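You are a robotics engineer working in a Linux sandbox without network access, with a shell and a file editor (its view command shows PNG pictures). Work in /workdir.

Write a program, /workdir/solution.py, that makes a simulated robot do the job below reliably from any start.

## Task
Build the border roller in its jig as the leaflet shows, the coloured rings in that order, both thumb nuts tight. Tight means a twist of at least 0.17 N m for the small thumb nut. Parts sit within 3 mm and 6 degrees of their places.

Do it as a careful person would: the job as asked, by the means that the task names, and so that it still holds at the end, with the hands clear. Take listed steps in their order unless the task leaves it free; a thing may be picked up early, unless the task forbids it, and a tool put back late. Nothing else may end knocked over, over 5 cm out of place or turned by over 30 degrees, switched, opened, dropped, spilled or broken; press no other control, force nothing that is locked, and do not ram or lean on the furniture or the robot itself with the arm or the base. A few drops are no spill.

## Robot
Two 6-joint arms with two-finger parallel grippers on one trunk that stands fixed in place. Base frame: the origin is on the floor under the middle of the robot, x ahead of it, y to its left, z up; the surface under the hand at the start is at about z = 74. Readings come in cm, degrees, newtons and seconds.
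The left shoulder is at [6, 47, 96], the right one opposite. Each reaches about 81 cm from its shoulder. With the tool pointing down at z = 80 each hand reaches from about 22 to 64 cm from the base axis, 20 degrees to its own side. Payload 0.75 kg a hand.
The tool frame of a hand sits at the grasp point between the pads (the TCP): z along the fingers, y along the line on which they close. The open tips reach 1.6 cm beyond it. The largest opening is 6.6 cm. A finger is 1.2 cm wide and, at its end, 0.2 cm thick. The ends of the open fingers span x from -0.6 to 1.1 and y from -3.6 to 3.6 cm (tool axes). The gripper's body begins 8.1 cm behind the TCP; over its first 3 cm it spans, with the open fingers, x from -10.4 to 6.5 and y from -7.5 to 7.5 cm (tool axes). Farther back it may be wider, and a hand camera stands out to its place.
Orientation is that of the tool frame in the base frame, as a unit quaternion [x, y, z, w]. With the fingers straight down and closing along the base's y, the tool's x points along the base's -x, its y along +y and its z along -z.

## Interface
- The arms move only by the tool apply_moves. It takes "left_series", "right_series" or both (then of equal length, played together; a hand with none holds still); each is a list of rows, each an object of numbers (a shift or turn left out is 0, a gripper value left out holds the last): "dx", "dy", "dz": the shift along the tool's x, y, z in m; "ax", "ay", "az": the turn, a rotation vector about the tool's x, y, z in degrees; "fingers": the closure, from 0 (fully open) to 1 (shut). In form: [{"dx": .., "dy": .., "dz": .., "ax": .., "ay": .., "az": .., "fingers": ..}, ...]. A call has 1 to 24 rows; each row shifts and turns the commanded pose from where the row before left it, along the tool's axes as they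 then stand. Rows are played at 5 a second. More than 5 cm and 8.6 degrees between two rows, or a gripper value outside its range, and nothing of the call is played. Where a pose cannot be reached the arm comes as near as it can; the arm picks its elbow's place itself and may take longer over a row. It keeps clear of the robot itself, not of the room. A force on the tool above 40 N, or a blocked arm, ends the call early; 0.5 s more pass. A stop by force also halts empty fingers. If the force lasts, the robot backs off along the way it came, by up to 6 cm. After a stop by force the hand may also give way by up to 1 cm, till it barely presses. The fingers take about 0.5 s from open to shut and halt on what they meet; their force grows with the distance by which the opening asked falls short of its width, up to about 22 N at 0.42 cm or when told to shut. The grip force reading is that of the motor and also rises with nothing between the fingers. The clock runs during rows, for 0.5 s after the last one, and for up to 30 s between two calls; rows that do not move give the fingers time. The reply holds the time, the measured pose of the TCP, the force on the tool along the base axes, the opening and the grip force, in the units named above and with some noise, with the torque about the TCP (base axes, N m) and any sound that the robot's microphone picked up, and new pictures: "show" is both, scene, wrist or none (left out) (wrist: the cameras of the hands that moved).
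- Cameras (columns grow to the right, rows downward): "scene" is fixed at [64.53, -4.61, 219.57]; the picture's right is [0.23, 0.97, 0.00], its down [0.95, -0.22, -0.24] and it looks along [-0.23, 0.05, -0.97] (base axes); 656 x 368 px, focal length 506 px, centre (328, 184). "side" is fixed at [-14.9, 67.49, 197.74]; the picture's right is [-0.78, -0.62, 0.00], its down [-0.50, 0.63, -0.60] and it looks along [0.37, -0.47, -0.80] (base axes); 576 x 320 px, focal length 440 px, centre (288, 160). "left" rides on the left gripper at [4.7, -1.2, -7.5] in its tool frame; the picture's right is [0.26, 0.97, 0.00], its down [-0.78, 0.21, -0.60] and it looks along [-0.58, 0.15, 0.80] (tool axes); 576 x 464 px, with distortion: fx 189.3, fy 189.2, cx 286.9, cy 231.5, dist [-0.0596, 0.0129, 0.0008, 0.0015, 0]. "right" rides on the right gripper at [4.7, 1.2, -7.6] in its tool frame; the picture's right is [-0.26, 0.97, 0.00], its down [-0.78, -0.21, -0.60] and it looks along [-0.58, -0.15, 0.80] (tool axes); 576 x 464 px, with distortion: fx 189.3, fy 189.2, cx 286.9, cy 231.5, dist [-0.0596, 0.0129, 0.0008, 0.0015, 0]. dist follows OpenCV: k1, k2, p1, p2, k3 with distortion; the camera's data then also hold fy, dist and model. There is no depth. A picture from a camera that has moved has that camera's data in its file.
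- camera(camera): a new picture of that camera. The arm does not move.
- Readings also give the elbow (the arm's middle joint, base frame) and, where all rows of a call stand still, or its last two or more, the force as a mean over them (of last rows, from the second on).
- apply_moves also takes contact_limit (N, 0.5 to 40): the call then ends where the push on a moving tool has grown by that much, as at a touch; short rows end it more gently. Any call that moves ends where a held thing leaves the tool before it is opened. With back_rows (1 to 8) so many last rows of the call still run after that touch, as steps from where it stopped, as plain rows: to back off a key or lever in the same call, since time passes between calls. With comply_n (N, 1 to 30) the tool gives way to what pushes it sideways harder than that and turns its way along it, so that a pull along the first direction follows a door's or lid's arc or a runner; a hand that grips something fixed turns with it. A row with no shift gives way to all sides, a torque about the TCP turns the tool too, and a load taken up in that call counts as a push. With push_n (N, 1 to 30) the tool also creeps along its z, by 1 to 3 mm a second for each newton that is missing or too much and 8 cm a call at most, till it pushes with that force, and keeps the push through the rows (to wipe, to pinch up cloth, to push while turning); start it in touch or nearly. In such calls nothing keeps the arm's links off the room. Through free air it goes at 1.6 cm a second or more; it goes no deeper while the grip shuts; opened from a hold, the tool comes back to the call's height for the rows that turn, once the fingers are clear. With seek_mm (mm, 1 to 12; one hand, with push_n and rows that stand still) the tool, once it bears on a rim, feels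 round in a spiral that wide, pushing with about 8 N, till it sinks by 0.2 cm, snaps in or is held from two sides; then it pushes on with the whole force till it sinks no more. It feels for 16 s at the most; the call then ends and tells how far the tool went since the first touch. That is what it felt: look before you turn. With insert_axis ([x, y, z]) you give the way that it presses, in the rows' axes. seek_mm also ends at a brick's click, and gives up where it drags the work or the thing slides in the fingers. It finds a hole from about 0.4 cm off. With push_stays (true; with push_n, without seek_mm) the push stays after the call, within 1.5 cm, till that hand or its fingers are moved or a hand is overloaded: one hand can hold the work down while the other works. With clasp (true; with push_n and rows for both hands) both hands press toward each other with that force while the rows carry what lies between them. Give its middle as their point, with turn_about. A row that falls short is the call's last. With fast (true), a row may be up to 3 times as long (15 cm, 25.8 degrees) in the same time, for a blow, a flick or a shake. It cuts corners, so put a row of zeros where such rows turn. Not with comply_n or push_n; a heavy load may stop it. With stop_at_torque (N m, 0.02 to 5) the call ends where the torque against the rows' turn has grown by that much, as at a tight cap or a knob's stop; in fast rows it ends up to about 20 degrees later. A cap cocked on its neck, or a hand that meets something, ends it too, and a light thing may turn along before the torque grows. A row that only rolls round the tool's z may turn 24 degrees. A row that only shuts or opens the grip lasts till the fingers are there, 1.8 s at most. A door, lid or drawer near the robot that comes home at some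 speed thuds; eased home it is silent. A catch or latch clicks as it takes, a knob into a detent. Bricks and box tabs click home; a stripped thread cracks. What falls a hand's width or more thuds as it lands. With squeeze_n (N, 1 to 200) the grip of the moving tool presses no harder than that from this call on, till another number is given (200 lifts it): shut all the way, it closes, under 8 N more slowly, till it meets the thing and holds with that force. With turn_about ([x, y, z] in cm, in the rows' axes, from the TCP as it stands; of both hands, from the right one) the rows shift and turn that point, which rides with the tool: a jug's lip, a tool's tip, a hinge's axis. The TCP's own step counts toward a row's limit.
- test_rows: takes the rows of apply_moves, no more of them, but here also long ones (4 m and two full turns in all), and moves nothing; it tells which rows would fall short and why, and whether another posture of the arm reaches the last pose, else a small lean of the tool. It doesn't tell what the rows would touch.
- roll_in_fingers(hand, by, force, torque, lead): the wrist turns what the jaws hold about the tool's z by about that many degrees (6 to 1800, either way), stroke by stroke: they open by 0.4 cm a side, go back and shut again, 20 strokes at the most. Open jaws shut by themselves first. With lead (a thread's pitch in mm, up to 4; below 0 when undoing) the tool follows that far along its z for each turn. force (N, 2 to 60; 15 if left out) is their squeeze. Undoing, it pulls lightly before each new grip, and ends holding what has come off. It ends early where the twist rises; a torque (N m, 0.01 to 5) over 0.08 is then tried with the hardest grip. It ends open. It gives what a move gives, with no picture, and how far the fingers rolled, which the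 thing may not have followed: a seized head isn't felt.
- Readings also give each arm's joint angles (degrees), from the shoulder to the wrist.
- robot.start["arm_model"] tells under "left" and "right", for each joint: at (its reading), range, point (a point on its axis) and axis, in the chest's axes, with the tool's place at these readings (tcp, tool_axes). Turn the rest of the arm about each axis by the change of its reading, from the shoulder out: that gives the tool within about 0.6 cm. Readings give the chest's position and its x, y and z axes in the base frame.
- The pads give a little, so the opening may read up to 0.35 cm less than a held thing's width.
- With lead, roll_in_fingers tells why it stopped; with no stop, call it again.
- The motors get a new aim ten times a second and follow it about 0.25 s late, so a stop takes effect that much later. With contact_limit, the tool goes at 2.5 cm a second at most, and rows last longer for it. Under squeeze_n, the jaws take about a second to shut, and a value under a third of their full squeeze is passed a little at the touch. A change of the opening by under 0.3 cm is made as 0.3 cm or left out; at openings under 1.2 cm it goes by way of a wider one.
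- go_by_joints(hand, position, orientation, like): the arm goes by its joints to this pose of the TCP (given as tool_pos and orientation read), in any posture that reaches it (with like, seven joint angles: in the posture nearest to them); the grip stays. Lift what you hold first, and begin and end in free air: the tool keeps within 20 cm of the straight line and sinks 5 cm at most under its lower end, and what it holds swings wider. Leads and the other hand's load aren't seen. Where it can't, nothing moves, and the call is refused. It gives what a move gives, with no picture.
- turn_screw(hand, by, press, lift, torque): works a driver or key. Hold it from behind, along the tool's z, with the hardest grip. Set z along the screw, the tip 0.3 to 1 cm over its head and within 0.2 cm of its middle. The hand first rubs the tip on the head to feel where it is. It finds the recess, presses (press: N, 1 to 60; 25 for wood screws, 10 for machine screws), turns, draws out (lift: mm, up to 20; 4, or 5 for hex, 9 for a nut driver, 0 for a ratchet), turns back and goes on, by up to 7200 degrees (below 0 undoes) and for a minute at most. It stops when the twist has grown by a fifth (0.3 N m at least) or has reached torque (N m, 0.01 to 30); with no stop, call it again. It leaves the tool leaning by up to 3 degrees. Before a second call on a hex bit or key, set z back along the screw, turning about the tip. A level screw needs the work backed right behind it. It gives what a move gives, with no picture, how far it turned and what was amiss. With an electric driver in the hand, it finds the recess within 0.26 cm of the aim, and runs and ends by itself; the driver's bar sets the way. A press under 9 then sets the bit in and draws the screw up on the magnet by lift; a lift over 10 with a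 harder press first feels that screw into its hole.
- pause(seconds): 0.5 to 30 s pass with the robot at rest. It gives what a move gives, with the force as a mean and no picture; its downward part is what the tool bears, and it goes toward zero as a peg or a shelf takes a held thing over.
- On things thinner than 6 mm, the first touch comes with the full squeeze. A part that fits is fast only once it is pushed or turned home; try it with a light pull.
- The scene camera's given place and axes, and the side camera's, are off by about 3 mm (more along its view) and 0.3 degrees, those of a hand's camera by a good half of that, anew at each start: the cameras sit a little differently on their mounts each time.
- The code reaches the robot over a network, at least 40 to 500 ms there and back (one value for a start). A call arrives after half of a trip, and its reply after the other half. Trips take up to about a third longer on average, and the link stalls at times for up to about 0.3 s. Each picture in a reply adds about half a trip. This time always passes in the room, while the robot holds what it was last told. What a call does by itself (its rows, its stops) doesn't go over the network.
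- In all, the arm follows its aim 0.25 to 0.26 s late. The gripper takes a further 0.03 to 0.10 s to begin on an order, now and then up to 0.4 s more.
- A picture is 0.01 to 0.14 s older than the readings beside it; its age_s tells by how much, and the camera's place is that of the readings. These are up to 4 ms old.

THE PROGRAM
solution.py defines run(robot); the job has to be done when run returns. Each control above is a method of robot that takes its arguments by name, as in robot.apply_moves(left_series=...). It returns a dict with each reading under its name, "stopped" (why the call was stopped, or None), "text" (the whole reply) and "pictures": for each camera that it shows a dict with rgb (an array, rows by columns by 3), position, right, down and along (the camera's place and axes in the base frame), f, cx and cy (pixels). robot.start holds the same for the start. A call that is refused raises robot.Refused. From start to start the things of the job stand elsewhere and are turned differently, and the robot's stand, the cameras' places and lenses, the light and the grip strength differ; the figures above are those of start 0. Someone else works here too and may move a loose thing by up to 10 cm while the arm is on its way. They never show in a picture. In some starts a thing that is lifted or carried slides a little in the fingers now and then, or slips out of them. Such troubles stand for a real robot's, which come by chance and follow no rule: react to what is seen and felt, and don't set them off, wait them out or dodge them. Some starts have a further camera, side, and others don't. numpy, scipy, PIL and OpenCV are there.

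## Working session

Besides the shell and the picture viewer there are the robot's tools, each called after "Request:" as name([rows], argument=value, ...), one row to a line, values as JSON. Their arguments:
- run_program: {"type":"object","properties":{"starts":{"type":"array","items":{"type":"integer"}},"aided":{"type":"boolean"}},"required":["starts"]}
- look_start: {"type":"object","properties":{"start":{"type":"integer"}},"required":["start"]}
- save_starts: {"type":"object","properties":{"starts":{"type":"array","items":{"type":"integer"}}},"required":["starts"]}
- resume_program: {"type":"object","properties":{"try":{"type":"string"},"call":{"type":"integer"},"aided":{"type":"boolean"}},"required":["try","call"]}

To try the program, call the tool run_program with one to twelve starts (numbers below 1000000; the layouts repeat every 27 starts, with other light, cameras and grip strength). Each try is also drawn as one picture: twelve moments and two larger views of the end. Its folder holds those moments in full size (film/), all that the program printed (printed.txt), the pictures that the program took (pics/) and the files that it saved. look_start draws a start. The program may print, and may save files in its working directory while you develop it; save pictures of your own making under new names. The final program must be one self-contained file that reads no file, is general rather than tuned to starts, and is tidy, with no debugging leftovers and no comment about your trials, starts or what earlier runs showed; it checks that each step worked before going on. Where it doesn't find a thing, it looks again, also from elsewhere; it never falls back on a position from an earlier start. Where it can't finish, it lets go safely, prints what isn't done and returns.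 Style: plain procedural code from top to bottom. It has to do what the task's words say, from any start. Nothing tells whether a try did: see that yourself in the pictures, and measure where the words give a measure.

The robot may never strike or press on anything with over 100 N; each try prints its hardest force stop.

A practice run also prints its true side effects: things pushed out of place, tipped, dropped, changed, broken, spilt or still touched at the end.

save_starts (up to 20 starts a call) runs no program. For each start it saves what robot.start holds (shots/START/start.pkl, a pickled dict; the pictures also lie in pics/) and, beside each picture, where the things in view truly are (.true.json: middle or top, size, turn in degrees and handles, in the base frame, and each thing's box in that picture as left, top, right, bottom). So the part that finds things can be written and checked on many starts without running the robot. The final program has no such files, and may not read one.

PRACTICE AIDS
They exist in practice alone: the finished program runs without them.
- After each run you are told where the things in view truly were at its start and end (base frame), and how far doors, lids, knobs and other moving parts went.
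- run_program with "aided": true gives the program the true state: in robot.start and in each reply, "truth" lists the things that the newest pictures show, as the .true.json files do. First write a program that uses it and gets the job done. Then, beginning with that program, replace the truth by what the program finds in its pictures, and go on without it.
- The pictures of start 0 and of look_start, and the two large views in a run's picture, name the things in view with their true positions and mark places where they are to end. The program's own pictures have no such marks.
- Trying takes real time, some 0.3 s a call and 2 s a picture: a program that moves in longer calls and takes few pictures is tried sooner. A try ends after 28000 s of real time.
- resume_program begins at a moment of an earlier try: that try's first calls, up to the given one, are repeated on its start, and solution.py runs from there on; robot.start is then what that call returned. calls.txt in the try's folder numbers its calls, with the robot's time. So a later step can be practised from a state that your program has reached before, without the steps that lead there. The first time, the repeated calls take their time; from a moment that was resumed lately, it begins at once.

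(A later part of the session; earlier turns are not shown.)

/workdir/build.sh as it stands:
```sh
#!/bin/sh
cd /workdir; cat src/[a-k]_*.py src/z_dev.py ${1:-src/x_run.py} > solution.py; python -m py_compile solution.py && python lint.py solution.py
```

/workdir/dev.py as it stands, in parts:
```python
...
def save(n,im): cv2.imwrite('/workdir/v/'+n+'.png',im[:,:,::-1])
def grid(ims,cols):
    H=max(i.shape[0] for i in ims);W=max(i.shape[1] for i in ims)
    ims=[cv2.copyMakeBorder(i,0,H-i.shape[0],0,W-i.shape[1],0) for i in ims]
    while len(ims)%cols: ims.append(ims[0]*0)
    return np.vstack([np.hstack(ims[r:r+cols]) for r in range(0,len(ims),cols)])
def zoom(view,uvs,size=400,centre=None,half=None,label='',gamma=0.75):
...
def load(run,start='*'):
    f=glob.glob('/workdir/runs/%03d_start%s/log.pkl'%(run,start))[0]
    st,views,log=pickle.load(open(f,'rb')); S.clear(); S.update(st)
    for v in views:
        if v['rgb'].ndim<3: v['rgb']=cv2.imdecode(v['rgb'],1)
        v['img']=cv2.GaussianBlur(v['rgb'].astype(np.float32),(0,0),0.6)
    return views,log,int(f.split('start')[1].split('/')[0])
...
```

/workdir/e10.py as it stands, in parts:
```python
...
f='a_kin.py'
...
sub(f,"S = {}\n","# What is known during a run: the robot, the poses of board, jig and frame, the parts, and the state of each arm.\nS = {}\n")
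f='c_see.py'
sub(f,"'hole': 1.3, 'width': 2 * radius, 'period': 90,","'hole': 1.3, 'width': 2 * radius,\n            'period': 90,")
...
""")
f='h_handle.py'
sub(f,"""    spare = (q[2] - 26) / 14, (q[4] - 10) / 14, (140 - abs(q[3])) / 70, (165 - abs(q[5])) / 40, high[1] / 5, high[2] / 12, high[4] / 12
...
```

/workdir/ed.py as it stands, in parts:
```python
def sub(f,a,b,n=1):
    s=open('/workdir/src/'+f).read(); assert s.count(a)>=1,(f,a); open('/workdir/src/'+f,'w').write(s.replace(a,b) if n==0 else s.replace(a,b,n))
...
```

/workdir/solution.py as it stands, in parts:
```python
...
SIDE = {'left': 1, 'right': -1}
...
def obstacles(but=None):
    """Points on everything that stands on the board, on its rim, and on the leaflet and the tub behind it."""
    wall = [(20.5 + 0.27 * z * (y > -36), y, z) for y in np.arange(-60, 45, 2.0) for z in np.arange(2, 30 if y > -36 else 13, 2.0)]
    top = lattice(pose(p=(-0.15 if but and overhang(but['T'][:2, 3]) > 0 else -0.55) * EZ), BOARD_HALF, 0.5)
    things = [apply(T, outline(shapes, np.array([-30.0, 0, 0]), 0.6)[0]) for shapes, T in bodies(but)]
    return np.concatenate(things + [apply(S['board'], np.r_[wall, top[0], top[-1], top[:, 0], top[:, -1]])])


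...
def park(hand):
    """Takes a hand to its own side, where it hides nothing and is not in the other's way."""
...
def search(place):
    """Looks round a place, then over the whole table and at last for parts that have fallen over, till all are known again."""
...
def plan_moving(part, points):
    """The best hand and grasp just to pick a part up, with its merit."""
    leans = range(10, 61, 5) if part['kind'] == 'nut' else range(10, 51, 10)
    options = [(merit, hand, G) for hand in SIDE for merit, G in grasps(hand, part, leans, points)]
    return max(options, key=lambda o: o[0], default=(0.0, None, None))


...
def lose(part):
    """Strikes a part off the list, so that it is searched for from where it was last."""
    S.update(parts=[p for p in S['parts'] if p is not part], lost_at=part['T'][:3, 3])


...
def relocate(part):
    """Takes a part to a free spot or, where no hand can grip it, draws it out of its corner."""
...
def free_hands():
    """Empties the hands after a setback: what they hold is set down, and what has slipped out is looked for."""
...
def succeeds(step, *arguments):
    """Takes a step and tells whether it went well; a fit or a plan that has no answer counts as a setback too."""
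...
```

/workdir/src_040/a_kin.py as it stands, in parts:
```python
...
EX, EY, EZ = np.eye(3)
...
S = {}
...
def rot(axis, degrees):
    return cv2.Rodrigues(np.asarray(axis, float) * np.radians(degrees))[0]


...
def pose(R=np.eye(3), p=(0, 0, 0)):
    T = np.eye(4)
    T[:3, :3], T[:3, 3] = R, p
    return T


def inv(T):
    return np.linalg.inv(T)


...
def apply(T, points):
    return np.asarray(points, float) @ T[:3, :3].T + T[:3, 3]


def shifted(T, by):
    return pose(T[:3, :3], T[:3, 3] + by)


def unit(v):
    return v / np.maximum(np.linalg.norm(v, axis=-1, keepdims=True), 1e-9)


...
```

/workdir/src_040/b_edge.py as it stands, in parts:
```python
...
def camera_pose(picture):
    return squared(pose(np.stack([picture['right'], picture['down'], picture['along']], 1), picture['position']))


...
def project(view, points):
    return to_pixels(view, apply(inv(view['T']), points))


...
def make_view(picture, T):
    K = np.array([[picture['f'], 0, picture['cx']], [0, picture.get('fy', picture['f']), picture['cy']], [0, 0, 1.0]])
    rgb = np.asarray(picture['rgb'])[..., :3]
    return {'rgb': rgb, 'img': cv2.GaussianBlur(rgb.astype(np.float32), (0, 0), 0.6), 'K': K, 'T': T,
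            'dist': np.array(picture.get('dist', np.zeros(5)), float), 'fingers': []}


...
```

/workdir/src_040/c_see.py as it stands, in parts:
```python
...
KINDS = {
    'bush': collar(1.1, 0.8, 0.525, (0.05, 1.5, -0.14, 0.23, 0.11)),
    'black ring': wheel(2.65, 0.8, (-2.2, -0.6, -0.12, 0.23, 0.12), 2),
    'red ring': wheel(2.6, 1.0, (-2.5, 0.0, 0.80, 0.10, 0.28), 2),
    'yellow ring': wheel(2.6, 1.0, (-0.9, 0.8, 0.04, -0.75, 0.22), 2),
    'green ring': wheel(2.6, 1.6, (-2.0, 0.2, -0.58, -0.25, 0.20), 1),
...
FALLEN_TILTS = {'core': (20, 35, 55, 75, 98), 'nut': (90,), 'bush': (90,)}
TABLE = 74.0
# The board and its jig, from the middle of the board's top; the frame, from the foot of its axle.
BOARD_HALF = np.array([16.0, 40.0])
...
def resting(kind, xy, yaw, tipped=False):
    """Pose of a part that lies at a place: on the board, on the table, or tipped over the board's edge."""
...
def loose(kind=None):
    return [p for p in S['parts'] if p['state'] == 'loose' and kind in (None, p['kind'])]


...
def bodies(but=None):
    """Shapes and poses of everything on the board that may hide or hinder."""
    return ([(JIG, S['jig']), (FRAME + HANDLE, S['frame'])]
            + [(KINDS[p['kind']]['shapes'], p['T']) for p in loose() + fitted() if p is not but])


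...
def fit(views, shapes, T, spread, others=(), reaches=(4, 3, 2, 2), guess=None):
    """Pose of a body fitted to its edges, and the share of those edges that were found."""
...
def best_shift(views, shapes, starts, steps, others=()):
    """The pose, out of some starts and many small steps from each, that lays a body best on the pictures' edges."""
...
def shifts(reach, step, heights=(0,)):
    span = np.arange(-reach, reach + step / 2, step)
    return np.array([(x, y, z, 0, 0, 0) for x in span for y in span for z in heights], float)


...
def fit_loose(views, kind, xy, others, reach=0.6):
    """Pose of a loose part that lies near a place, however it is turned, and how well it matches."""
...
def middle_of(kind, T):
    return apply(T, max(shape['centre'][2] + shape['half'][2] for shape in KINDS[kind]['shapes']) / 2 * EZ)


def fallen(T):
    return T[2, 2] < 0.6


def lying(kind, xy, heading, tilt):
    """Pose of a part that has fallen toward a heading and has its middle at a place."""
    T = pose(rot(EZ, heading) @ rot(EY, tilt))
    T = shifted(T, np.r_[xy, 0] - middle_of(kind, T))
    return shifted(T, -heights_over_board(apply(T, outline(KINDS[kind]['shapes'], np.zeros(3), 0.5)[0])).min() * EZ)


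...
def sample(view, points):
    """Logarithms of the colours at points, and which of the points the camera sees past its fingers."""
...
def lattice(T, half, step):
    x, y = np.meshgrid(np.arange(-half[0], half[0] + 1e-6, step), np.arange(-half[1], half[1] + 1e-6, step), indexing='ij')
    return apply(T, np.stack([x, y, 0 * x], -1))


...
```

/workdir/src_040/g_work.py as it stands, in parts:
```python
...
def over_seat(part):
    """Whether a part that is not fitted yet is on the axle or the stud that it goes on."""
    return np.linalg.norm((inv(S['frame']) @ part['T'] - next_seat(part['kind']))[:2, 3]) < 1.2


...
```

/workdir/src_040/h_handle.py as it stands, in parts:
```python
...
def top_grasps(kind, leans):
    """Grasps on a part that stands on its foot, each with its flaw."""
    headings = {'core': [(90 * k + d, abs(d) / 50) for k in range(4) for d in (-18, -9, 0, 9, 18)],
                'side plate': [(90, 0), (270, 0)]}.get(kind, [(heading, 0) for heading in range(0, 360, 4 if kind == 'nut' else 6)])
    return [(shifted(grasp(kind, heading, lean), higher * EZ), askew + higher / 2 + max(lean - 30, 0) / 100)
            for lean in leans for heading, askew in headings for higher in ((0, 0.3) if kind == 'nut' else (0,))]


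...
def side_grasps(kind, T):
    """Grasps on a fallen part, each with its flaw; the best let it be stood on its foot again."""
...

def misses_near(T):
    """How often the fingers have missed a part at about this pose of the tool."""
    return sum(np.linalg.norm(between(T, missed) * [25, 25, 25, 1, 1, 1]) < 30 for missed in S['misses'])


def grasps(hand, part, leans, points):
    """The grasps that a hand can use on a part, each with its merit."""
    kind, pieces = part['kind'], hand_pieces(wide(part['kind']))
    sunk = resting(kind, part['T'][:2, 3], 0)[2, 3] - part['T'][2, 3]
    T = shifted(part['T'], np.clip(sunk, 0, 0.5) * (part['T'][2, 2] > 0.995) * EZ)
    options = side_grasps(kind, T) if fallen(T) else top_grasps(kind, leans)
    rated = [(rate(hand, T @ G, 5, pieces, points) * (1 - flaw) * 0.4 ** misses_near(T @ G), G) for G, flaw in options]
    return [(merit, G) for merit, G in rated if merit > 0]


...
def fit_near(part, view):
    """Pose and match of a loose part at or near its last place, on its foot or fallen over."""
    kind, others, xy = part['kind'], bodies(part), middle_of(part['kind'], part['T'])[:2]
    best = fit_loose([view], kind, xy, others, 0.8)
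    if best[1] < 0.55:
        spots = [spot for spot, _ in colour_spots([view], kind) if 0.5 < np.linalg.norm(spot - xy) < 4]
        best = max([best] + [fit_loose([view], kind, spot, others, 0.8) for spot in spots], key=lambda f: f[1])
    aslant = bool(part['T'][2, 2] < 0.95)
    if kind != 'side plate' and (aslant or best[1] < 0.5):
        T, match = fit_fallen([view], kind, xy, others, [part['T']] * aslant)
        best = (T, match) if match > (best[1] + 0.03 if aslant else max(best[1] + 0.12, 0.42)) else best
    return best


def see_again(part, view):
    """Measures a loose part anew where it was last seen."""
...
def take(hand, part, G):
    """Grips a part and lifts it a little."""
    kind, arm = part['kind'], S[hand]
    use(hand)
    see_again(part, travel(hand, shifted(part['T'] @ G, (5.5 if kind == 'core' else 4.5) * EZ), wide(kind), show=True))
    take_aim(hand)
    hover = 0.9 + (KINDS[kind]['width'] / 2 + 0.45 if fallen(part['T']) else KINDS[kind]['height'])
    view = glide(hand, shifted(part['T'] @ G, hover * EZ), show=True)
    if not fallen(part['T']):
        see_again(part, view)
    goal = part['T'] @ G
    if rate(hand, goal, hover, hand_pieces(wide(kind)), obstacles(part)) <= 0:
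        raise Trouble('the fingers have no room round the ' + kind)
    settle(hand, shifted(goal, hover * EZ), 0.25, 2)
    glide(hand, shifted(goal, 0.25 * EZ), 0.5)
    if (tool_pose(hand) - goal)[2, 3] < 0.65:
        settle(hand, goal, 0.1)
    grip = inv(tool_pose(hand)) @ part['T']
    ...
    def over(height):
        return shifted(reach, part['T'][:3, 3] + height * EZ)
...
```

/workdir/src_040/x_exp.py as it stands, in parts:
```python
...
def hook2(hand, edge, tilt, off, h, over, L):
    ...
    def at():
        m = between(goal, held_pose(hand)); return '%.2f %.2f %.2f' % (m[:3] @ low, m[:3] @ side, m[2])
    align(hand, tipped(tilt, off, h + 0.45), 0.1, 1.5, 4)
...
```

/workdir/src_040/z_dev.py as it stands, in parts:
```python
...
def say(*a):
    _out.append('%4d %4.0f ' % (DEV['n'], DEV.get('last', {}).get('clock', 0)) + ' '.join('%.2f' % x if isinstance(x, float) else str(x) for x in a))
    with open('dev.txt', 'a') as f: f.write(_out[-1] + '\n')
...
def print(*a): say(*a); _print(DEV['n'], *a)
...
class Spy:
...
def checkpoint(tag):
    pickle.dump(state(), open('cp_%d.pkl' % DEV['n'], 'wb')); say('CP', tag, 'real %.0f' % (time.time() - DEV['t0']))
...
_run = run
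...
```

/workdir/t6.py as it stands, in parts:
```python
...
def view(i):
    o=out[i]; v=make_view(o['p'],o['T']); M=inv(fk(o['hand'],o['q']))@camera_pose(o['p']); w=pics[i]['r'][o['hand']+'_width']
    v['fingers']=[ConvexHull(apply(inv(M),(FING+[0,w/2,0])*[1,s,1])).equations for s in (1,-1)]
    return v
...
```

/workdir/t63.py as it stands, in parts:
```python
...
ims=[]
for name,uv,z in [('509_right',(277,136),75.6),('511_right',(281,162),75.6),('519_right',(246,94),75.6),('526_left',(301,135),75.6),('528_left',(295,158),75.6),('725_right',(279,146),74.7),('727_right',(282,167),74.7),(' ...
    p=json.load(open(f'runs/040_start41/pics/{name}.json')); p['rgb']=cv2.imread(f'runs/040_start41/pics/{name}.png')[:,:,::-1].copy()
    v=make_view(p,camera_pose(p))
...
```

View /workdir/v/a.png

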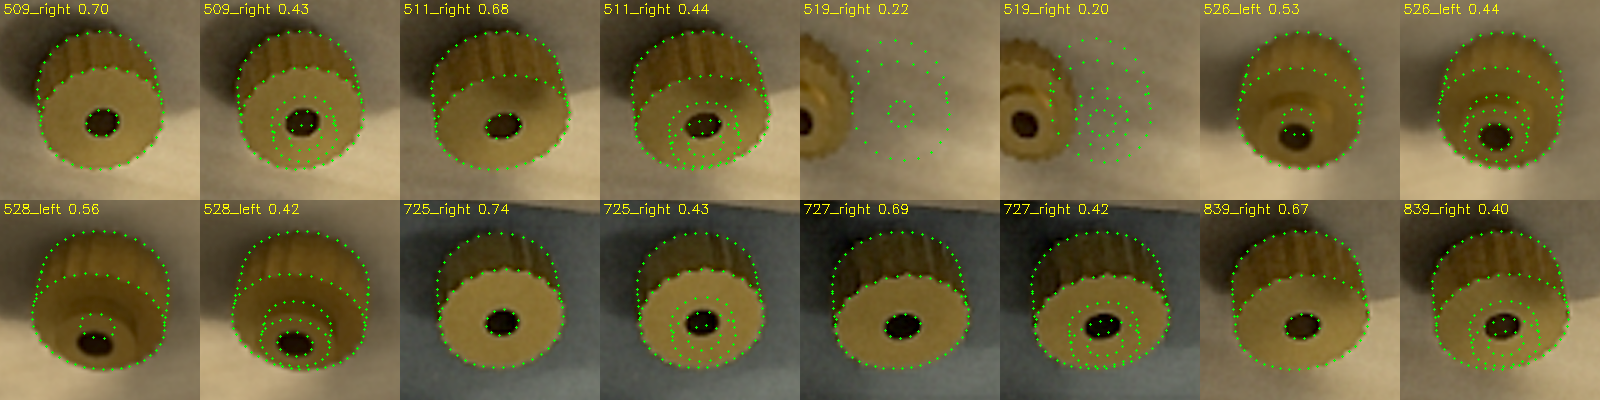

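```bash
cd /workdir && python - <<'E'
from ed import sub
sub('c_see.py', """TABLE = 74.0
""", """# Turns a nut over and leaves its knurled head in the same place.
TURN_OVER = pose(rot(EY, 180), 1.8 * EZ)
TABLE = 74.0
""")
sub('c_see.py', """def lying(kind, xy, heading, tilt):""", """def on_head(T):
    return T[2, 2] < -0.6


def lying(kind, xy, heading, tilt):""")
open('src/c_see.py','a').write('''

def right_way_up(view, T):
    """The pose of a standing nut: as it was fitted or, where the dark mouth of its bore shows above its head, hub up."""
    plain, raised_mouth = [sample(view, lattice(T @ pose(p=z * EZ), (0.2, 0.2), 0.1))[0].mean() for z in (1.4, 1.8)]
    if raised_mouth > plain:
        return T
    sight, drop = T[:3, 3] + 0.9 * EZ - view['T'][:3, 3], resting('nut', T[:2, 3], 0)[2, 3] - T[2, 3] - 0.4
    return shifted(T @ TURN_OVER, sight * drop / sight[2])
''')
sub('h_handle.py', """def misses_near(T):""", """def head_grasps():
    \"\"\"Grasps on a nut that stands on its head, each with its flaw; they slant so that it can be laid on its side.\"\"\"
    return [(TURN_OVER @ shifted(G, 0.12 * EZ), flaw) for G, flaw in top_grasps('nut', (48, 54))]


def misses_near(T):""")
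sub('h_handle.py', """    options = side_grasps(kind, T) if fallen(T) else top_grasps(kind, leans)
""", """    options = head_grasps() if on_head(T) else side_grasps(kind, T) if fallen(T) else top_grasps(kind, leans)
""")
sub('h_handle.py', """on its foot or fallen over.\"\"\"""", """on its foot, fallen over or on its head.\"\"\"""")
sub('h_handle.py', """    aslant = bool(part['T'][2, 2] < 0.95)
""", """    aslant = bool(abs(part['T'][2, 2]) < 0.95)
""")
sub('h_handle.py', """ else best
    return best


def see_again""", """ else best
    return (right_way_up(view, best[0]), best[1]) if kind == 'nut' and not fallen(best[0]) else best


def see_again""")
sub('h_handle.py', """    if not fallen(part['T']):
        see_again(part, view)""", """    if on_head(part['T']) or not fallen(part['T']):
        see_again(part, view)""")
E
cat > t65.py <<'E'
from dev import *
sh=KINDS['nut']['shapes']
def lev(view,T): return np.subtract(*[sample(view, lattice(T @ pose(p=z * EZ), (0.2, 0.2), 0.1))[0].mean() for z in (1.8, 1.4)])
for name,uv,z in [('509_right',(277,136),75.6),('511_right',(281,162),75.6),('519_right',(222,94),75.6),('526_left',(301,135),75.6),('528_left',(295,158),75.6),('725_right',(279,146),74.7),('727_right',(282,167),74.7),('839_right',(279,160),75.6)]:
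    p=json.load(open(f'runs/040_start41/pics/{name}.json')); p['rgb']=cv2.imread(f'runs/040_start41/pics/{name}.png')[:,:,::-1].copy()
    v=make_view(p,camera_pose(p))
    x=cv2.undistortPoints(np.array([[uv]],float),v['K'],v['dist'])[0,0]; d=v['T'][:3,:3]@np.r_[x,1]; c=v['T'][:3,3]+d*(z-v['T'][2,3])/d[2]
    best=(None,0)
    for s in np.arange(-1.5,1.6,0.5):
        T=best_shift([v],sh,[pose(p=c-0.7*EZ+s*unit(d))],shifts(0.5,0.1))
        r=fit([v],sh,T,(0.5,0.5,0.3,3,3,10),(),(3,2,2))
        if r[1]>best[1]: best=r
    print(name,'%.2f %.2f'%(best[1],lev(v,best[0])))
for run,starts in ((39,(26,27,29,30,31,35,37,39,40,42,47,49)),(33,None)):
  for s in starts or [int(f.split('start')[1]) for f in glob.glob('runs/033_*')]:
    V,log,_=load(run,s); row=[]
    for v in V:
        S.clear(); S.update(v['S'])
        for p in S['parts']:
            if p['kind']!='nut' or p['state']!='loose' or fallen(p['T']) or over_seat(p): continue
            c=apply(inv(v['T']),p['T'][:3,3])
            if np.linalg.norm(c)<17 and np.hypot(*c[:2])/c[2]<0.7 and abs(v['width']-3.26)<0.4:
                T,m=fit_loose([v],'nut',p['T'][:2,3],bodies(p),0.8)
                if m>0.1: row.append('%.2f(%.0f)'%(lev(v,T),np.degrees(np.arccos(-unit(T[:3,3]+1.4*EZ-v['T'][:3,3])[2]))))
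    print(run,s,' '.join(row))
E
python t65.py
```

```text
509_right 0.70 1.31
511_right 0.68 1.59
519_right 0.55 -0.61
526_left 0.53 -0.95
528_left 0.56 -1.27
725_right 0.74 1.61
727_right 0.69 2.11
839_right 0.67 1.53
39 26 0.52(32) 0.85(67) 0.83(42) 1.22(50) 0.91(42) 1.40(49)
39 27 1.04(54) 0.39(63) 0.91(41) 1.44(49) 0.95(37) 1.66(48)
39 29 0.88(41) 1.37(49) 1.31(38) 1.92(49)
39 30 1.23(39) 1.64(48) 1.59(49) 1.62(55)
39 31 1.23(53) 1.14(37) 1.75(48) 1.75(49) 1.60(57)
39 35 0.99(39) 1.55(49) 1.20(50) 1.34(59)
39 37 -0.63(75) 0.86(41) 1.56(49) 0.96(39) 1.46(48)
39 39 0.82(53) -0.21(62) 0.71(36) 1.10(54) 0.68(36) 1.32(49) 1.01(42) 1.63(49)
39 40 1.11(43) 1.39(47) 1.05(38) 1.54(45)
39 42 1.22(42) 1.83(49) 0.78(41) 1.37(49)
39 47 1.07(39) 1.65(47) 0.87(39) 1.27(47)
39 49 1.16(41) 1.55(48) 1.67(51) 1.67(57)
33 23 -1.17(67) 0.76(39) 1.45(50) 0.90(43) 1.58(49)
33 5 1.18(41) 1.56(49) 0.93(42) 1.60(50)
33 17 1.11(41) 1.42(47) 1.12(41) 1.60(49)
33 7 1.24(43) 1.55(48) 1.30(41) 1.70(49)
33 25 -0.35(53) 1.35(69) 1.27(41) 1.62(48) 0.70(36) 1.24(46)
33 16 1.57(66) 1.51(56) 0.81(41) 1.54(50) 1.85(48) 1.68(58)
33 19 0.91(43) 1.42(49) 1.78(70) 0.90(41) 1.37(49)
33 18 1.21(41) 1.58(49) 0.95(37) 1.53(48)
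33 24 1.16(49) 1.22(56) 1.33(41) 1.88(49)
33 6 1.26(40) 1.84(48) 1.31(41) 1.78(47)
33 0 0.91(53) -0.06(64)
33 21 1.31(41) 1.63(45) 1.46(40) 1.91(46)
```

```bash
cd /workdir && python - <<'E'
from ed import sub
sub('c_see.py', """    plain, raised_mouth = [sample(view, lattice(T @ pose(p=z * EZ), (0.2, 0.2), 0.1))[0].mean() for z in (1.4, 1.8)]
    if raised_mouth > plain:
""", """    lower, upper = [sample(view, lattice(T @ pose(p=z * EZ), (0.2, 0.2), 0.1))[0].mean() for z in (1.4, 1.8)]
    if upper > lower - 0.2:
""")
E
cat > src/x_flip.py <<'E'
def dev_run(robot):
    global work
    def work():
        global fit_near
        true_fit = fit_near
        part = max(loose('nut'), key=lambda p: plan_moving(p, obstacles(p))[0])
        others = [p for p in loose('nut') if p is not part]
        def lie(p, view):
            q = dict(p, T=p['T'] @ TURN_OVER); keep = p['state']; p['state'] = 'held'
            T, m = true_fit(q, view); p['state'] = keep
            say('     true', T[:3, 2], m)
            return T @ TURN_OVER, m
        succeeds(relocate, part)
        fit_near = lie
        part['T'] = part['T'] @ TURN_OVER
        for k in range(5):
            succeeds(free_hands)
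            if not fallen(part['T']): break
            succeeds(relocate, part)
        fit_near = true_fit
        say('FLIPPED', part['T'][:3, 3], part['T'][:3, 2])
        lose(part)
        checkpoint('flip')
        for k in range(8):
            try:
                free_hands()
                if S['lost_at'] is not None:
                    place, S['lost_at'] = S['lost_at'], None
                    search(place)
                down = [p for p in loose('nut') if not any(p is o for o in others)]
                if not down: break
                relocate(down[0])
                say('NOW', down[0]['T'][:3, 3], down[0]['T'][:3, 2])
                if not fallen(down[0]['T']): say('STOOD', down[0]['T'][:3, 3]); break
            except Trouble as t:
                print('Setback:', t)
        for hand in SIDE: park(hand)
    _run(Spy(robot))
E
cp solution.py solution_040.py; ./build.sh src/x_flip.py
```

```text
(no output)
```

Request:
run_program(starts=[41,28,36,43])

```text
start 41: the program ran to its end; ended at 285 s after 81 calls; force stops 0; side effects: none; picture: runs/041_start41/film.png
truly, at the start (base frame, cm): white bush middle [29.3, 12.4, 75.3], turned -8.0 degrees; square core middle [55.0, 17.0, 79.1], turned 166.0 degrees; black bar ring middle [43.0, 37.6, 75.3], turned -128.0 degrees; red dot ring middle [30.7, -6.9, 75.4], turned 84.0 degrees; yellow diamond ring middle [32.5, 27.9, 75.4], turned -26.0 degrees; green leaf ring middle [43.4, -25.2, 75.7], turned -134.0 degrees; yellow diamond ring middle [54.8, 24.4, 75.4], turned 90.0 degrees; red dot ring middle [41.3, 21.2, 75.4], turned -99.0 degrees; black bar ring middle [31.0, -15.0, 75.3], turned -12.0 degrees; end disc middle [27.7, -33.4, 75.3], turned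 69.0 degrees; white bush middle [53.0, -3.2, 75.3], turned -63.0 degrees; blue side plate middle [50.5, -21.5, 76.0], turned -90.0 degrees; small thumb nut middle [50.3, 5.5, 75.6], turned 121.0 degrees; small thumb nut middle [59.0, -4.5, 74.7], turned -102.0 degrees; blue roller frame middle [44.5, 0.4, 81.4], turned -90.0 degrees; roller work board middle [41.0, 4.0, 76.0], turned -90.0 degrees
truly, at the end (base frame, cm): white bush middle [29.3, 12.4, 75.3], turned -8.0 degrees; square core middle [55.0, 17.0, 79.1], turned 166.0 degrees; black bar ring middle [43.0, 37.6, 75.3], turned -128.0 degrees; red dot ring middle [30.7, -6.9, 75.4], turned 84.0 degrees; yellow diamond ring middle [32.5, 27.9, 75.4], turned -26.0 degrees; green leaf ring middle [43.4, -25.2, 75.7], turned -134.0 degrees; yellow diamond ring middle [54.8, 24.4, 75.4], turned 90.0 degrees; red dot ring middle [41.3, 21.2, 75.4], turned -99.0 degrees; black bar ring middle [31.0, -15.0, 75.3], turned -12.0 degrees; end disc middle [27.7, -33.4, 75.3], turned 69.0 degrees; white bush middle [53.0, -3.2, 75.3], turned -63.0 degrees; blue side plate middle [50.5, -21.5, 76.0], turned -90.0 degrees; small thumb nut middle [39.0, -8.1, 75.6], turned 116.0 degrees; small thumb nut middle [59.0, -4.5, 74.7], turned -102.0 degrees
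54 Setback: the nut has moved
57 Setback: the nut has moved
59 Setback: the nut has moved
61 Setback: the nut has moved
64 Setback: the nut has moved
81 Not done: fit the bush, fit the core, fit the black ring, fit the red ring, fit the yellow ring, fit the green ring, fit the yellow ring, fit the red ring, fit the black ring, fit the end disc, fit the bush, fit the side plate, fit the nut, fit the nut, tighten a nut, tighten a nut.
real 351 s

start 28: the program ran to its end; ended at 308 s after 85 calls; force stops 0; side effects: none; picture: runs/041_start28/film.png
truly, at the start (base frame, cm): white bush middle [32.6, -9.3, 75.3], turned 51.0 degrees; square core middle [60.7, 11.0, 79.1], turned 47.0 degrees; black bar ring middle [46.0, 32.1, 75.3], turned -117.0 degrees; red dot ring middle [48.5, -25.0, 75.4], turned -32.0 degrees; yellow diamond ring middle [29.7, 20.0, 75.3], turned 112.0 degrees; green leaf ring middle [55.4, -35.4, 75.7], turned -126.0 degrees; yellow diamond ring middle [55.1, 23.1, 75.4], turned 74.0 degrees; red dot ring middle [43.3, 11.0, 75.4], turned -146.0 degrees; black bar ring middle [40.1, -15.5, 75.3], turned 87.0 degrees; end disc middle [39.5, -37.0, 75.3], turned -30.0 degrees; white bush middle [36.9, 0.2, 75.3], turned 25.0 degrees; blue side plate middle [55.5, -26.5, 76.0], turned -90.0 degrees; small thumb nut middle [60.1, -5.0, 75.6], turned -38.0 degrees; small thumb nut middle [63.8, -10.0, 74.7], turned -129.0 degrees; blue roller frame middle [49.5, -4.6, 81.4], turned -90.0 degrees; roller work board middle [46.0, -1.0, 76.0], turned -90.0 degrees
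truly, at the end (base frame, cm): white bush middle [32.6, -9.3, 75.3], turned 51.0 degrees; square core middle [60.7, 11.0, 79.1], turned 47.0 degrees; black bar ring middle [46.0, 32.1, 75.3], turned -117.0 degrees; red dot ring middle [48.5, -25.0, 75.4], turned -32.0 degrees; yellow diamond ring middle [29.7, 20.0, 75.3], turned 112.0 degrees; green leaf ring middle [55.4, -35.4, 75.7], turned -126.0 degrees; yellow diamond ring middle [55.1, 23.1, 75.4], turned 74.0 degrees; red dot ring middle [43.3, 11.0, 75.4], turned -146.0 degrees; black bar ring middle [40.1, -15.5, 75.3], turned 87.0 degrees; end disc middle [39.5, -37.0, 75.3], turned -30.0 degrees; white bush middle [36.9, 0.2, 75.3], turned 25.0 degrees; blue side plate middle [55.5, -26.5, 76.0], turned -90.0 degrees; small thumb nut middle [36.9, -4.7, 76.1], turned 44.0 degrees; small thumb nut middle [63.8, -10.0, 74.7], turned -129.0 degrees
57 Setback: the nut has moved
58 Setback: the nut has moved
59 Setback: the nut has moved
60 Setback: the nut has moved
66 Setback: the nut has moved
70 Setback: the nut has moved
72 Setback: the nut has moved
74 Setback: the nut has moved
76 Setback: the nut has moved
78 Setback: the nut has moved
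80 Setback: the nut has moved
82 Setback: the nut has moved
85 Not done: fit the bush, fit the core, fit the black ring, fit the red ring, fit the yellow ring, fit the green ring, fit the yellow ring, fit the red ring, fit the black ring, fit the end disc, fit the bush, fit the side plate, fit the nut, fit the nut, tighten a nut, tighten a nut.
real 358 s

start 36: the program ran to its end; ended at 267 s after 88 calls; force stops 0; side effects: none; picture: runs/041_start36/film.png
truly, at the start (base frame, cm): white bush middle [28.0, -7.9, 74.4], turned 70.0 degrees; square core middle [54.3, 15.0, 79.1], turned 94.0 degrees; black bar ring middle [47.6, 36.9, 75.3], turned -132.0 degrees; red dot ring middle [42.9, -3.7, 75.4], turned -60.0 degrees; yellow diamond ring middle [29.7, 22.9, 75.3], turned 107.0 degrees; green leaf ring middle [35.8, -28.8, 75.7], turned 78.0 degrees; yellow diamond ring middle [59.3, 30.9, 75.4], turned 86.0 degrees; red dot ring middle [44.7, 21.8, 75.4], turned 72.0 degrees; black bar ring middle [41.1, -20.3, 75.3], turned -155.0 degrees; end disc middle [48.2, -25.2, 75.3], turned -90.0 degrees; white bush middle [36.5, 6.0, 75.3], turned -90.0 degrees; blue side plate middle [55.5, -21.5, 76.0], turned -90.0 degrees; small thumb nut middle [53.2, -13.1, 75.6], turned -29.0 degrees; small thumb nut middle [58.0, -0.9, 75.6], turned -5.0 degrees; blue roller frame middle [49.5, 0.4, 81.4], turned -90.0 degrees; roller work board middle [46.0, 4.0, 76.0], turned -90.0 degrees
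truly, at the end (base frame, cm): white bush middle [28.0, -7.9, 74.4], turned 70.0 degrees; square core middle [54.3, 15.0, 79.1], turned 94.0 degrees; black bar ring middle [47.6, 36.9, 75.3], turned -132.0 degrees; red dot ring middle [42.9, -3.7, 75.4], turned -60.0 degrees; yellow diamond ring middle [29.7, 22.9, 75.3], turned 107.0 degrees; green leaf ring middle [35.8, -28.8, 75.7], turned 78.0 degrees; yellow diamond ring middle [59.3, 30.9, 75.4], turned 86.0 degrees; red dot ring middle [44.7, 21.8, 75.4], turned 72.0 degrees; black bar ring middle [41.1, -20.3, 75.3], turned -155.0 degrees; end disc middle [48.2, -25.2, 75.3], turned -89.0 degrees; white bush middle [36.5, 6.0, 75.3], turned -90.0 degrees; blue side plate middle [55.5, -21.5, 76.0], turned -90.0 degrees; small thumb nut middle [36.0, -0.1, 75.6], turned 8.0 degrees; small thumb nut middle [58.0, -0.9, 75.6], turned -5.0 degrees
57 Setback: the nut has moved
59 Setback: the nut has moved
61 Setback: the nut has moved
63 Setback: the nut has moved
65 Setback: the nut has moved
68 Setback: the nut has moved
88 Not done: fit the bush, fit the core, fit the black ring, fit the red ring, fit the yellow ring, fit the green ring, fit the yellow ring, fit the red ring, fit the black ring, fit the end disc, fit the bush, fit the side plate, fit the nut, fit the nut, tighten a nut, tighten a nut.
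real 329 s

start 43: the program ran to its end; ended at 315 s after 114 calls; force stops 0; side effects: none; picture: runs/041_start43/film.png
truly, at the start (base frame, cm): white bush middle [28.2, 6.6, 74.4], turned -25.0 degrees; square core middle [59.2, 9.3, 79.1], turned -51.0 degrees; black bar ring middle [43.5, 34.3, 75.3], turned -104.0 degrees; red dot ring middle [56.8, -15.5, 75.4], turned -111.0 degrees; yellow diamond ring middle [32.4, 21.6, 75.4], turned -124.0 degrees; green leaf ring middle [37.6, -35.8, 75.7], turned 175.0 degrees; yellow diamond ring middle [57.8, 26.0, 75.4], turned -13.0 degrees; red dot ring middle [44.5, 12.5, 75.4], turned -25.0 degrees; black bar ring middle [33.4, -21.8, 75.3], turned 56.0 degrees; end disc middle [44.7, -33.5, 75.3], turned 99.0 degrees; white bush middle [34.0, -1.7, 75.3], turned 136.0 degrees; blue side plate middle [55.5, -26.5, 76.0], turned -90.0 degrees; small thumb nut middle [61.2, -4.7, 75.6], turned -131.0 degrees; small thumb nut middle [59.1, 2.5, 75.6], turned -141.0 degrees; blue roller frame middle [49.5, -4.6, 81.4], turned -90.0 degrees; roller work board middle [46.0, -1.0, 76.0], turned -90.0 degrees
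truly, at the end (base frame, cm): white bush middle [28.2, 6.6, 74.4], turned -25.0 degrees; square core middle [59.2, 9.3, 79.1], turned -51.0 degrees; black bar ring middle [43.5, 34.3, 75.3], turned -104.0 degrees; red dot ring middle [56.8, -15.5, 75.4], turned -111.0 degrees; yellow diamond ring middle [32.4, 21.6, 75.4], turned -124.0 degrees; green leaf ring middle [37.6, -35.8, 75.7], turned 174.0 degrees; yellow diamond ring middle [57.8, 26.0, 75.4], turned -13.0 degrees; red dot ring middle [44.5, 12.5, 75.4], turned -25.0 degrees; black bar ring middle [33.4, -21.8, 75.3], turned 56.0 degrees; end disc middle [44.7, -33.5, 75.3], turned 99.0 degrees; white bush middle [34.0, -1.7, 75.3], turned 136.0 degrees; blue side plate middle [55.5, -26.5, 76.0], turned -90.0 degrees; small thumb nut middle [39.9, -6.9, 75.6], turned 133.0 degrees; small thumb nut middle [59.1, 2.5, 75.6], turned -141.0 degrees
56 Setback: the nut has moved
80 Setback: the nut has moved
83 Setback: the nut has moved
86 Setback: the nut has moved
93 Setback: the nut has moved
114 Not done: fit the bush, fit the core, fit the black ring, fit the red ring, fit the yellow ring, fit the green ring, fit the yellow ring, fit the red ring, fit the black ring, fit the end disc, fit the bush, fit the side plate, fit the nut, fit the nut, tighten a nut, tighten a nut.
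real 376 s
```

```bash
cd /workdir && for s in 41 28 36 43; do echo == $s; awk '$1>=42' runs/041_start$s/dev.txt | grep -v "held" | cut -c1-130 | head -32; done
```

```text
== 41
  45  141  took 2.28 28.10 [-0.79  0.07 -0.15  0.25  9.84 -0.15]
  51  155      fit_loose nut 0.18 [36.61 14.93 74.89]
  51  155      fit_loose nut 0.36 [38.28 14.42 74.91]
  51  155      fit_fallen nut 0.80 [37.82 14.72 76.2 ] [ 0.54  0.84 -0.03]
  51  155      true [ 0.54  0.84 -0.03] 0.80
  51  155      again 0.80 [ 0.18 -0.78  0.05 -1.53  1.02  1.54]
  51  155  put down left [38.2  16.38 76.08]
  54  170      fit_loose nut 0.41 [38.14 14.99 75.04]
  54  170      fit_loose nut 0.42 [38.13 14.99 75.04]
  54  170      fit_fallen nut 0.59 [38.2  15.08 76.  ] [-0.54 -0.84 -0.03]
  54  170      true [-0.54 -0.84 -0.03] 0.59
  54  170 Setback: the nut has moved
  57  186      fit_loose nut 0.37 [38.11 14.89 74.78]
  57  186      fit_fallen nut 0.52 [37.81 14.74 76.08] [ 0.54  0.84 -0.02]
  57  186      true [ 0.54  0.84 -0.02] 0.52
  57  186 Setback: the nut has moved
  59  200      fit_loose nut 0.32 [38.48 14.95 74.99]
  59  200      fit_fallen nut 0.47 [37.99 15.1  76.18] [ 0.86 -0.5   0.05]
  59  200      true [ 0.86 -0.5   0.05] 0.47
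  59  200 Setback: the nut has moved
  59  200  move nut 0.29 left [38.94 14.54 76.23]
  61  217      fit_loose nut 0.24 [37.73 14.47 74.86]
  61  217      fit_fallen nut 0.71 [37.78 14.74 76.22] [0.54 0.84 0.02]
  61  217      true [0.54 0.84 0.02] 0.71
  61  217 Setback: the nut has moved
  61  217 FLIPPED [38.37 15.67 76.24] [-0.54 -0.84 -0.02]
  61  217 CP flip real 278
  62  221      fit_loose nut 0.21 [32.31 26.63 74.91]
  62  221      fit_loose nut 0.19 [34.33 29.67 74.91]
  62  221      fit_loose nut 0.37 [38.12 14.8  74.89]
  62  221      fit_loose nut 0.22 [32.21 28.65 74.92]
  62  221      fit_loose nut 0.16 [35.32 27.   74.91]
== 28
  48  137  took 2.24 30.70 [ 0.09 -0.09 -0.02 -0.19 -0.31 -0.4 ]
  55  153      fit_loose nut 0.23 [37.24 -5.55 74.87]
  55  153      fit_loose nut 0.32 [36.96 -5.32 74.95]
  55  153      fit_fallen nut 0.45 [37.15 -5.5  76.25] [-0.7   0.71 -0.02]
  55  153      true [-0.7   0.71 -0.02] 0.45
  55  153      again 0.45 [ 0.57  0.6   0.05 -0.88 -0.86  1.04]
  55  153  put down right [35.72 -5.29 76.08]
  55  153  move nut 0.37 right [36.38 -4.71 76.23]
  57  162      fit_loose nut 0.33 [37.31 -5.53 74.85]
  57  162      fit_loose nut 0.39 [36.91 -5.18 75.09]
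  57  162      fit_fallen nut 0.57 [36.82 -5.1  76.05] [ 0.72 -0.69 -0.03]
  57  162      true [ 0.72 -0.69 -0.03] 0.57
  57  162 Setback: the nut has moved
  58  170      fit_loose nut 0.37 [36.91 -5.24 75.03]
  58  170      fit_fallen nut 0.72 [37.2  -5.51 76.19] [-0.7   0.71 -0.05]
  58  170      true [-0.7   0.71 -0.05] 0.72
  58  170 Setback: the nut has moved
  59  178      fit_loose nut 0.38 [37.32 -5.52 74.84]
  59  178      fit_loose nut 0.42 [36.94 -5.24 75.13]
  59  178      fit_fallen nut 0.55 [36.82 -5.13 76.04] [ 0.73 -0.68 -0.02]
  59  178      true [ 0.73 -0.68 -0.02] 0.55
  59  178 Setback: the nut has moved
  60  186      fit_loose nut 0.29 [37.64 -5.87 74.91]
  60  186      fit_fallen nut 0.68 [37.18 -5.51 76.25] [-0.71  0.71 -0.06]
  60  186      true [-0.71  0.71 -0.06] 0.68
  60  186 Setback: the nut has moved
  60  186 FLIPPED [36.4  -4.73 76.19] [ 0.71 -0.71  0.06]
  60  186 CP flip real 243
  61  192      fit_loose nut 0.29 [36.95 -5.22 74.91]
  61  192      fit_loose nut 0.29 [46.55 -2.5  74.9 ]
  61  192      fit_loose nut 0.07 [54.86 21.34 74.9 ]
  61  192      fit_loose nut 0.11 [56.04 23.35 74.9 ]
== 36
  42  135      true [0. 0. 1.] 0.75
  42  135      again 0.75 [-0.01 -0.01  0.02 -0.04  0.05 -0.  ]
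  50  144  took 2.26 29.70 [ 0.05  0.    0.12 -0.12 -0.28  0.34]
  57  158      fit_loose nut 0.29 [40.02 13.94 74.88]
  57  158      fit_fallen nut 0.53 [40.55 13.98 76.18] [-0.8   0.6   0.04]
  57  158      true [-0.8   0.6   0.04] 0.53
  57  158 Setback: the nut has moved
  57  158  move nut 0.30 left [39.67 14.64 76.23]
  59  168      fit_loose nut 0.34 [39.98 13.96 75.05]
  59  168      fit_fallen nut 0.60 [40.11 14.78 76.18] [-0.52 -0.85 -0.05]
  59  168      true [-0.52 -0.85 -0.05] 0.60
  59  168 Setback: the nut has moved
  61  177      fit_loose nut 0.30 [39.96 14.62 74.78]
  61  177      fit_fallen nut 0.46 [39.81 14.43 76.17] [ 0.53  0.85 -0.01]
  61  177      true [ 0.53  0.85 -0.01] 0.46
  61  177 Setback: the nut has moved
  63  191      fit_loose nut 0.18 [40.4  15.22 74.89]
  63  191      fit_fallen nut 0.47 [40.45 13.58 76.1 ] [ 0.8  -0.59  0.09]
  63  191      true [ 0.8  -0.59  0.09] 0.47
  63  191 Setback: the nut has moved
  63  191  move nut 0.30 left [41.34 12.94 76.2 ]
  65  203      fit_loose nut 0.35 [40.   13.96 75.  ]
  65  203      fit_loose nut 0.28 [39.62 14.24 74.78]
  65  203      fit_fallen nut 0.50 [39.87 14.45 76.17] [0.54 0.84 0.03]
  65  203      true [0.54 0.84 0.03] 0.50
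  65  203 Setback: the nut has moved
  65  203 FLIPPED [40.47 15.37 76.2 ] [-0.54 -0.84 -0.03]
  65  203 CP flip real 264
  66  206      fit_loose nut 0.34 [30.12 25.13 74.9 ]
  66  206      fit_loose nut 0.17 [29.7  21.99 74.9 ]
  66  206      fit_loose nut 0.26 [39.97 14.56 74.87]
  66  206      fit_loose nut 0.25 [27.43 22.52 74.  ]
== 43
  49  135  took 2.22 32.90 [ 0.67 -0.02 -0.41  2.87 24.48 -4.9 ]
  56  150      fit_fallen nut 0.46 [38.81 -8.81 75.98] [ 0.07  1.   -0.01]
  56  150      true [-0. -0.  1.] 0.69
  56  150 Setback: the nut has moved
  60  167      true [ 0. -0.  1.] 0.72
  60  167      again 0.72 [-0.01  0.    0.02 -0.01  0.14  0.  ]
  62  170      true [0. 0. 1.] 0.76
  62  170      again 0.76 [-0.04 -0.    0.02 -0.02  0.06  0.  ]
  70  179  took 2.26 33.40 [-1.16  0.07  0.49  0.4  15.81 -0.44]
  77  193      fit_loose nut 0.34 [38.58 11.92 74.92]
  77  193      fit_loose nut 0.42 [38.34 11.15 74.9 ]
  77  193      fit_fallen nut 0.78 [38.5  11.85 76.18] [ 0.88  0.48 -0.02]
  77  193      true [ 0.88  0.48 -0.02] 0.78
  77  193      again 0.78 [ 0.38 -0.68 -0.   -0.7   0.98 -4.47]
  77  193  put down left [39.08 12.92 76.08]
  80  207      fit_loose nut 0.33 [38.88 11.83 74.78]
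  80  207      fit_loose nut 0.22 [39.78 12.23 74.83]
  80  207      fit_fallen nut 0.53 [39.25 12.07 76.  ] [-0.86 -0.5  -0.04]
  80  207      true [-0.86 -0.5  -0.04] 0.53
  80  207 Setback: the nut has moved
  83  222      fit_loose nut 0.37 [38.56 11.86 74.9 ]
  83  222      fit_loose nut 0.28 [38.17 12.33 75.03]
  83  222      fit_fallen nut 0.53 [38.48 11.84 76.28] [ 0.87  0.48 -0.02]
  83  222      true [ 0.87  0.48 -0.02] 0.53
  83  222 Setback: the nut has moved
  86  237      fit_loose nut 0.31 [38.88 11.85 74.76]
  86  237      fit_loose nut 0.28 [39.63 12.09 75.  ]
  86  237      fit_fallen nut 0.56 [39.25 12.07 76.02] [-0.87 -0.49 -0.05]
  86  237      true [-0.87 -0.49 -0.05] 0.56
  86  237 Setback: the nut has moved
  86  237 FLIPPED [38.29 11.54 75.96] [0.87 0.49 0.05]
  86  237 CP flip real 295
```

```bash
cd /workdir && for s in 41 28 36 43; do echo == $s; sed -n '/FLIPPED/,$p' runs/041_start$s/dev.txt | grep -v "fit_loose" | cut -c1-130 | head -22; done
cat > t66.py <<'E'
from dev import *
ims=[]
for s,ns in ((41,(51,54,57,59,61,64,66)),(28,(55,57,58,66,70,72,74)),(36,(57,59,61,63,65,68,70)),(43,(56,77,80,83,86,93,95))):
    V,log,_=load(41,s)
    for n in ns:
        k=[i for i,v in enumerate(V) if v['n']>=n][0]; v=V[k]; S.clear(); S.update(V[min(k+1,len(V)-1)]['S'] if k+1<len(V) else S.copy())
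        p=min([p for p in S['parts'] if p['kind']=='nut'],key=lambda p:np.linalg.norm(p['T'][:3,3]-v['T'][:3,3]))
        ims.append(zoom(v,[],220,project(v,middle_of('nut',p['T'])),45,label='%d %d'%(s,v['n'])))
save('a',grid(ims,7))
E
python t66.py
```

```text
== 41
  61  217 FLIPPED [38.37 15.67 76.24] [-0.54 -0.84 -0.02]
  61  217 CP flip real 278
  62  221  list 1 False 13
  63  225  list 2 True 14
  64  239      fit_fallen nut 0.78 [37.81 14.7  76.14] [ 0.55  0.83 -0.03]
  64  239 Setback: the nut has moved
  66  249      fit_fallen nut 0.53 [37.85 14.76 76.17] [ 0.53  0.85 -0.02]
  66  249      again 0.53 [ 0.06  0.04  0.02  0.45 -0.24  1.57]
  72  260      held 0.56 [-0.01 -0.    0.02 -0.26 -0.26  0.29]
  72  260  took 2.23 28.20 [ 0.03 -0.    0.03 -0.33 -0.22  0.43]
  74  270      held 0.59 [-0.    0.11  0.1  -0.48 -0.78  0.54]
  78  276      again 0.67 [ 0.09 -0.07 -0.08 -0.1   0.14  0.  ]
  78  276  put down left [39.8 -8.2 74.9]
  78  276 NOW [39.78 -8.31 74.82] [ 0. -0.  1.]
  78  276 STOOD [39.78 -8.31 74.82]
  81  284 Not done: fit the bush, fit the core, fit the black ring, fit the red ring, fit the yellow ring, fit the green ring, fit
== 28
  60  186 FLIPPED [36.4  -4.73 76.19] [ 0.71 -0.71  0.06]
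  60  186 CP flip real 243
  61  192  list 1 False 13
  62  196  list 2 False 13
  63  201  list 3 True 14
  66  219      fit_fallen nut 0.52 [37.12 -5.54 76.1 ] [-0.7   0.71  0.  ]
  66  219 Setback: the nut has moved
  70  236      fit_fallen nut 0.48 [37.56 -5.89 75.99] [-0.66 -0.75 -0.03]
  70  236 Setback: the nut has moved
  70  236  move nut 0.30 right [38.02 -5.36 76.01]
  72  249      fit_fallen nut 0.73 [37.06 -5.6  76.28] [-0.71  0.7   0.03]
  72  249 Setback: the nut has moved
  74  259      fit_fallen nut 0.53 [36.6  -5.64 76.15] [0.66 0.75 0.01]
  74  259 Setback: the nut has moved
  74  259  move nut 0.30 right [36.14 -6.17 76.14]
  76  269      fit_fallen nut 0.69 [37.13 -5.6  76.21] [-0.69  0.72 -0.03]
  76  269 Setback: the nut has moved
  78  279      fit_fallen nut 0.53 [36.57 -5.6  76.16] [0.7  0.72 0.03]
  78  279 Setback: the nut has moved
  78  279  move nut 0.30 right [36.08 -6.1  76.14]
  80  289      fit_fallen nut 0.63 [37.11 -5.6  76.24] [-0.69  0.72 -0.05]
  80  289 Setback: the nut has moved
== 36
  65  203 FLIPPED [40.47 15.37 76.2 ] [-0.54 -0.84 -0.03]
  65  203 CP flip real 264
  66  206  list 1 False 13
  67  210  list 2 True 14
  68  223      fit_fallen nut 0.81 [39.89 14.42 76.18] [ 0.54  0.84 -0.  ]
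  68  223 Setback: the nut has moved
  70  233      fit_fallen nut 0.53 [39.83 14.43 76.26] [ 0.53  0.85 -0.02]
  70  233      again 0.53 [-0.06  0.01  0.09 -0.92  0.6   0.61]
  79  244      held 0.57 [-0.07  0.05  0.09 -0.16 -0.57  0.18]
  79  244  took 2.24 29.90 [-0.08  0.05  0.16 -0.01 -0.58  0.02]
  81  252      held 0.57 [ 0.01 -0.01  0.01 -0.18 -0.07  0.2 ]
  85  259      again 0.70 [ 0.05 -0.05 -0.11 -0.13 -0.08  0.  ]
  85  259  put down left [35.41  1.09 74.9 ]
  85  259 NOW [35.41  1.09 74.85] [0. 0. 1.]
  85  259 STOOD [35.41  1.09 74.85]
  88  267 Not done: fit the bush, fit the core, fit the black ring, fit the red ring, fit the yellow ring, fit the green ring, fit
== 43
  86  237 FLIPPED [38.29 11.54 75.96] [0.87 0.49 0.05]
  86  237 CP flip real 295
  89  249  list 1 False 13
  90  252  list 2 True 14
  93  270      fit_fallen nut 0.61 [39.03 12.02 76.09] [-0.87 -0.49 -0.01]
  93  270 Setback: the nut has moved
  94  277      fit_fallen nut 0.56 [39.24 12.07 76.  ] [-0.88 -0.48 -0.05]
  94  277      again 0.56 [ 0.21  0.04 -0.07  0.96 -1.67 -0.63]
 104  290      held 0.43 [-0.09 -0.03 -0.05 -0.12  0.79 -0.11]
 104  290  took 2.22 33.30 [ 0.14 -0.03  0.02  0.04  1.04 -0.01]
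 106  298      held 0.43 [-0.01  0.   -0.03  0.03 -0.3   0.03]
 111  306      fit_fallen nut 0.40 [40.38 -7.78 75.96] [ 0.52  0.86 -0.01]
 111  306      again 0.44 [-0.04 -0.14 -0.44 -0.08  0.12  0.  ]
 111  306  put down right [40.66 -7.45 74.9 ]
 111  306 NOW [40.71 -7.47 74.62] [0. 0. 1.]
 111  306 STOOD [40.71 -7.47 74.62]
 114  315 Not done: fit the bush, fit the core, fit the black ring, fit the red ring, fit the yellow ring, fit the green ring, fit
```

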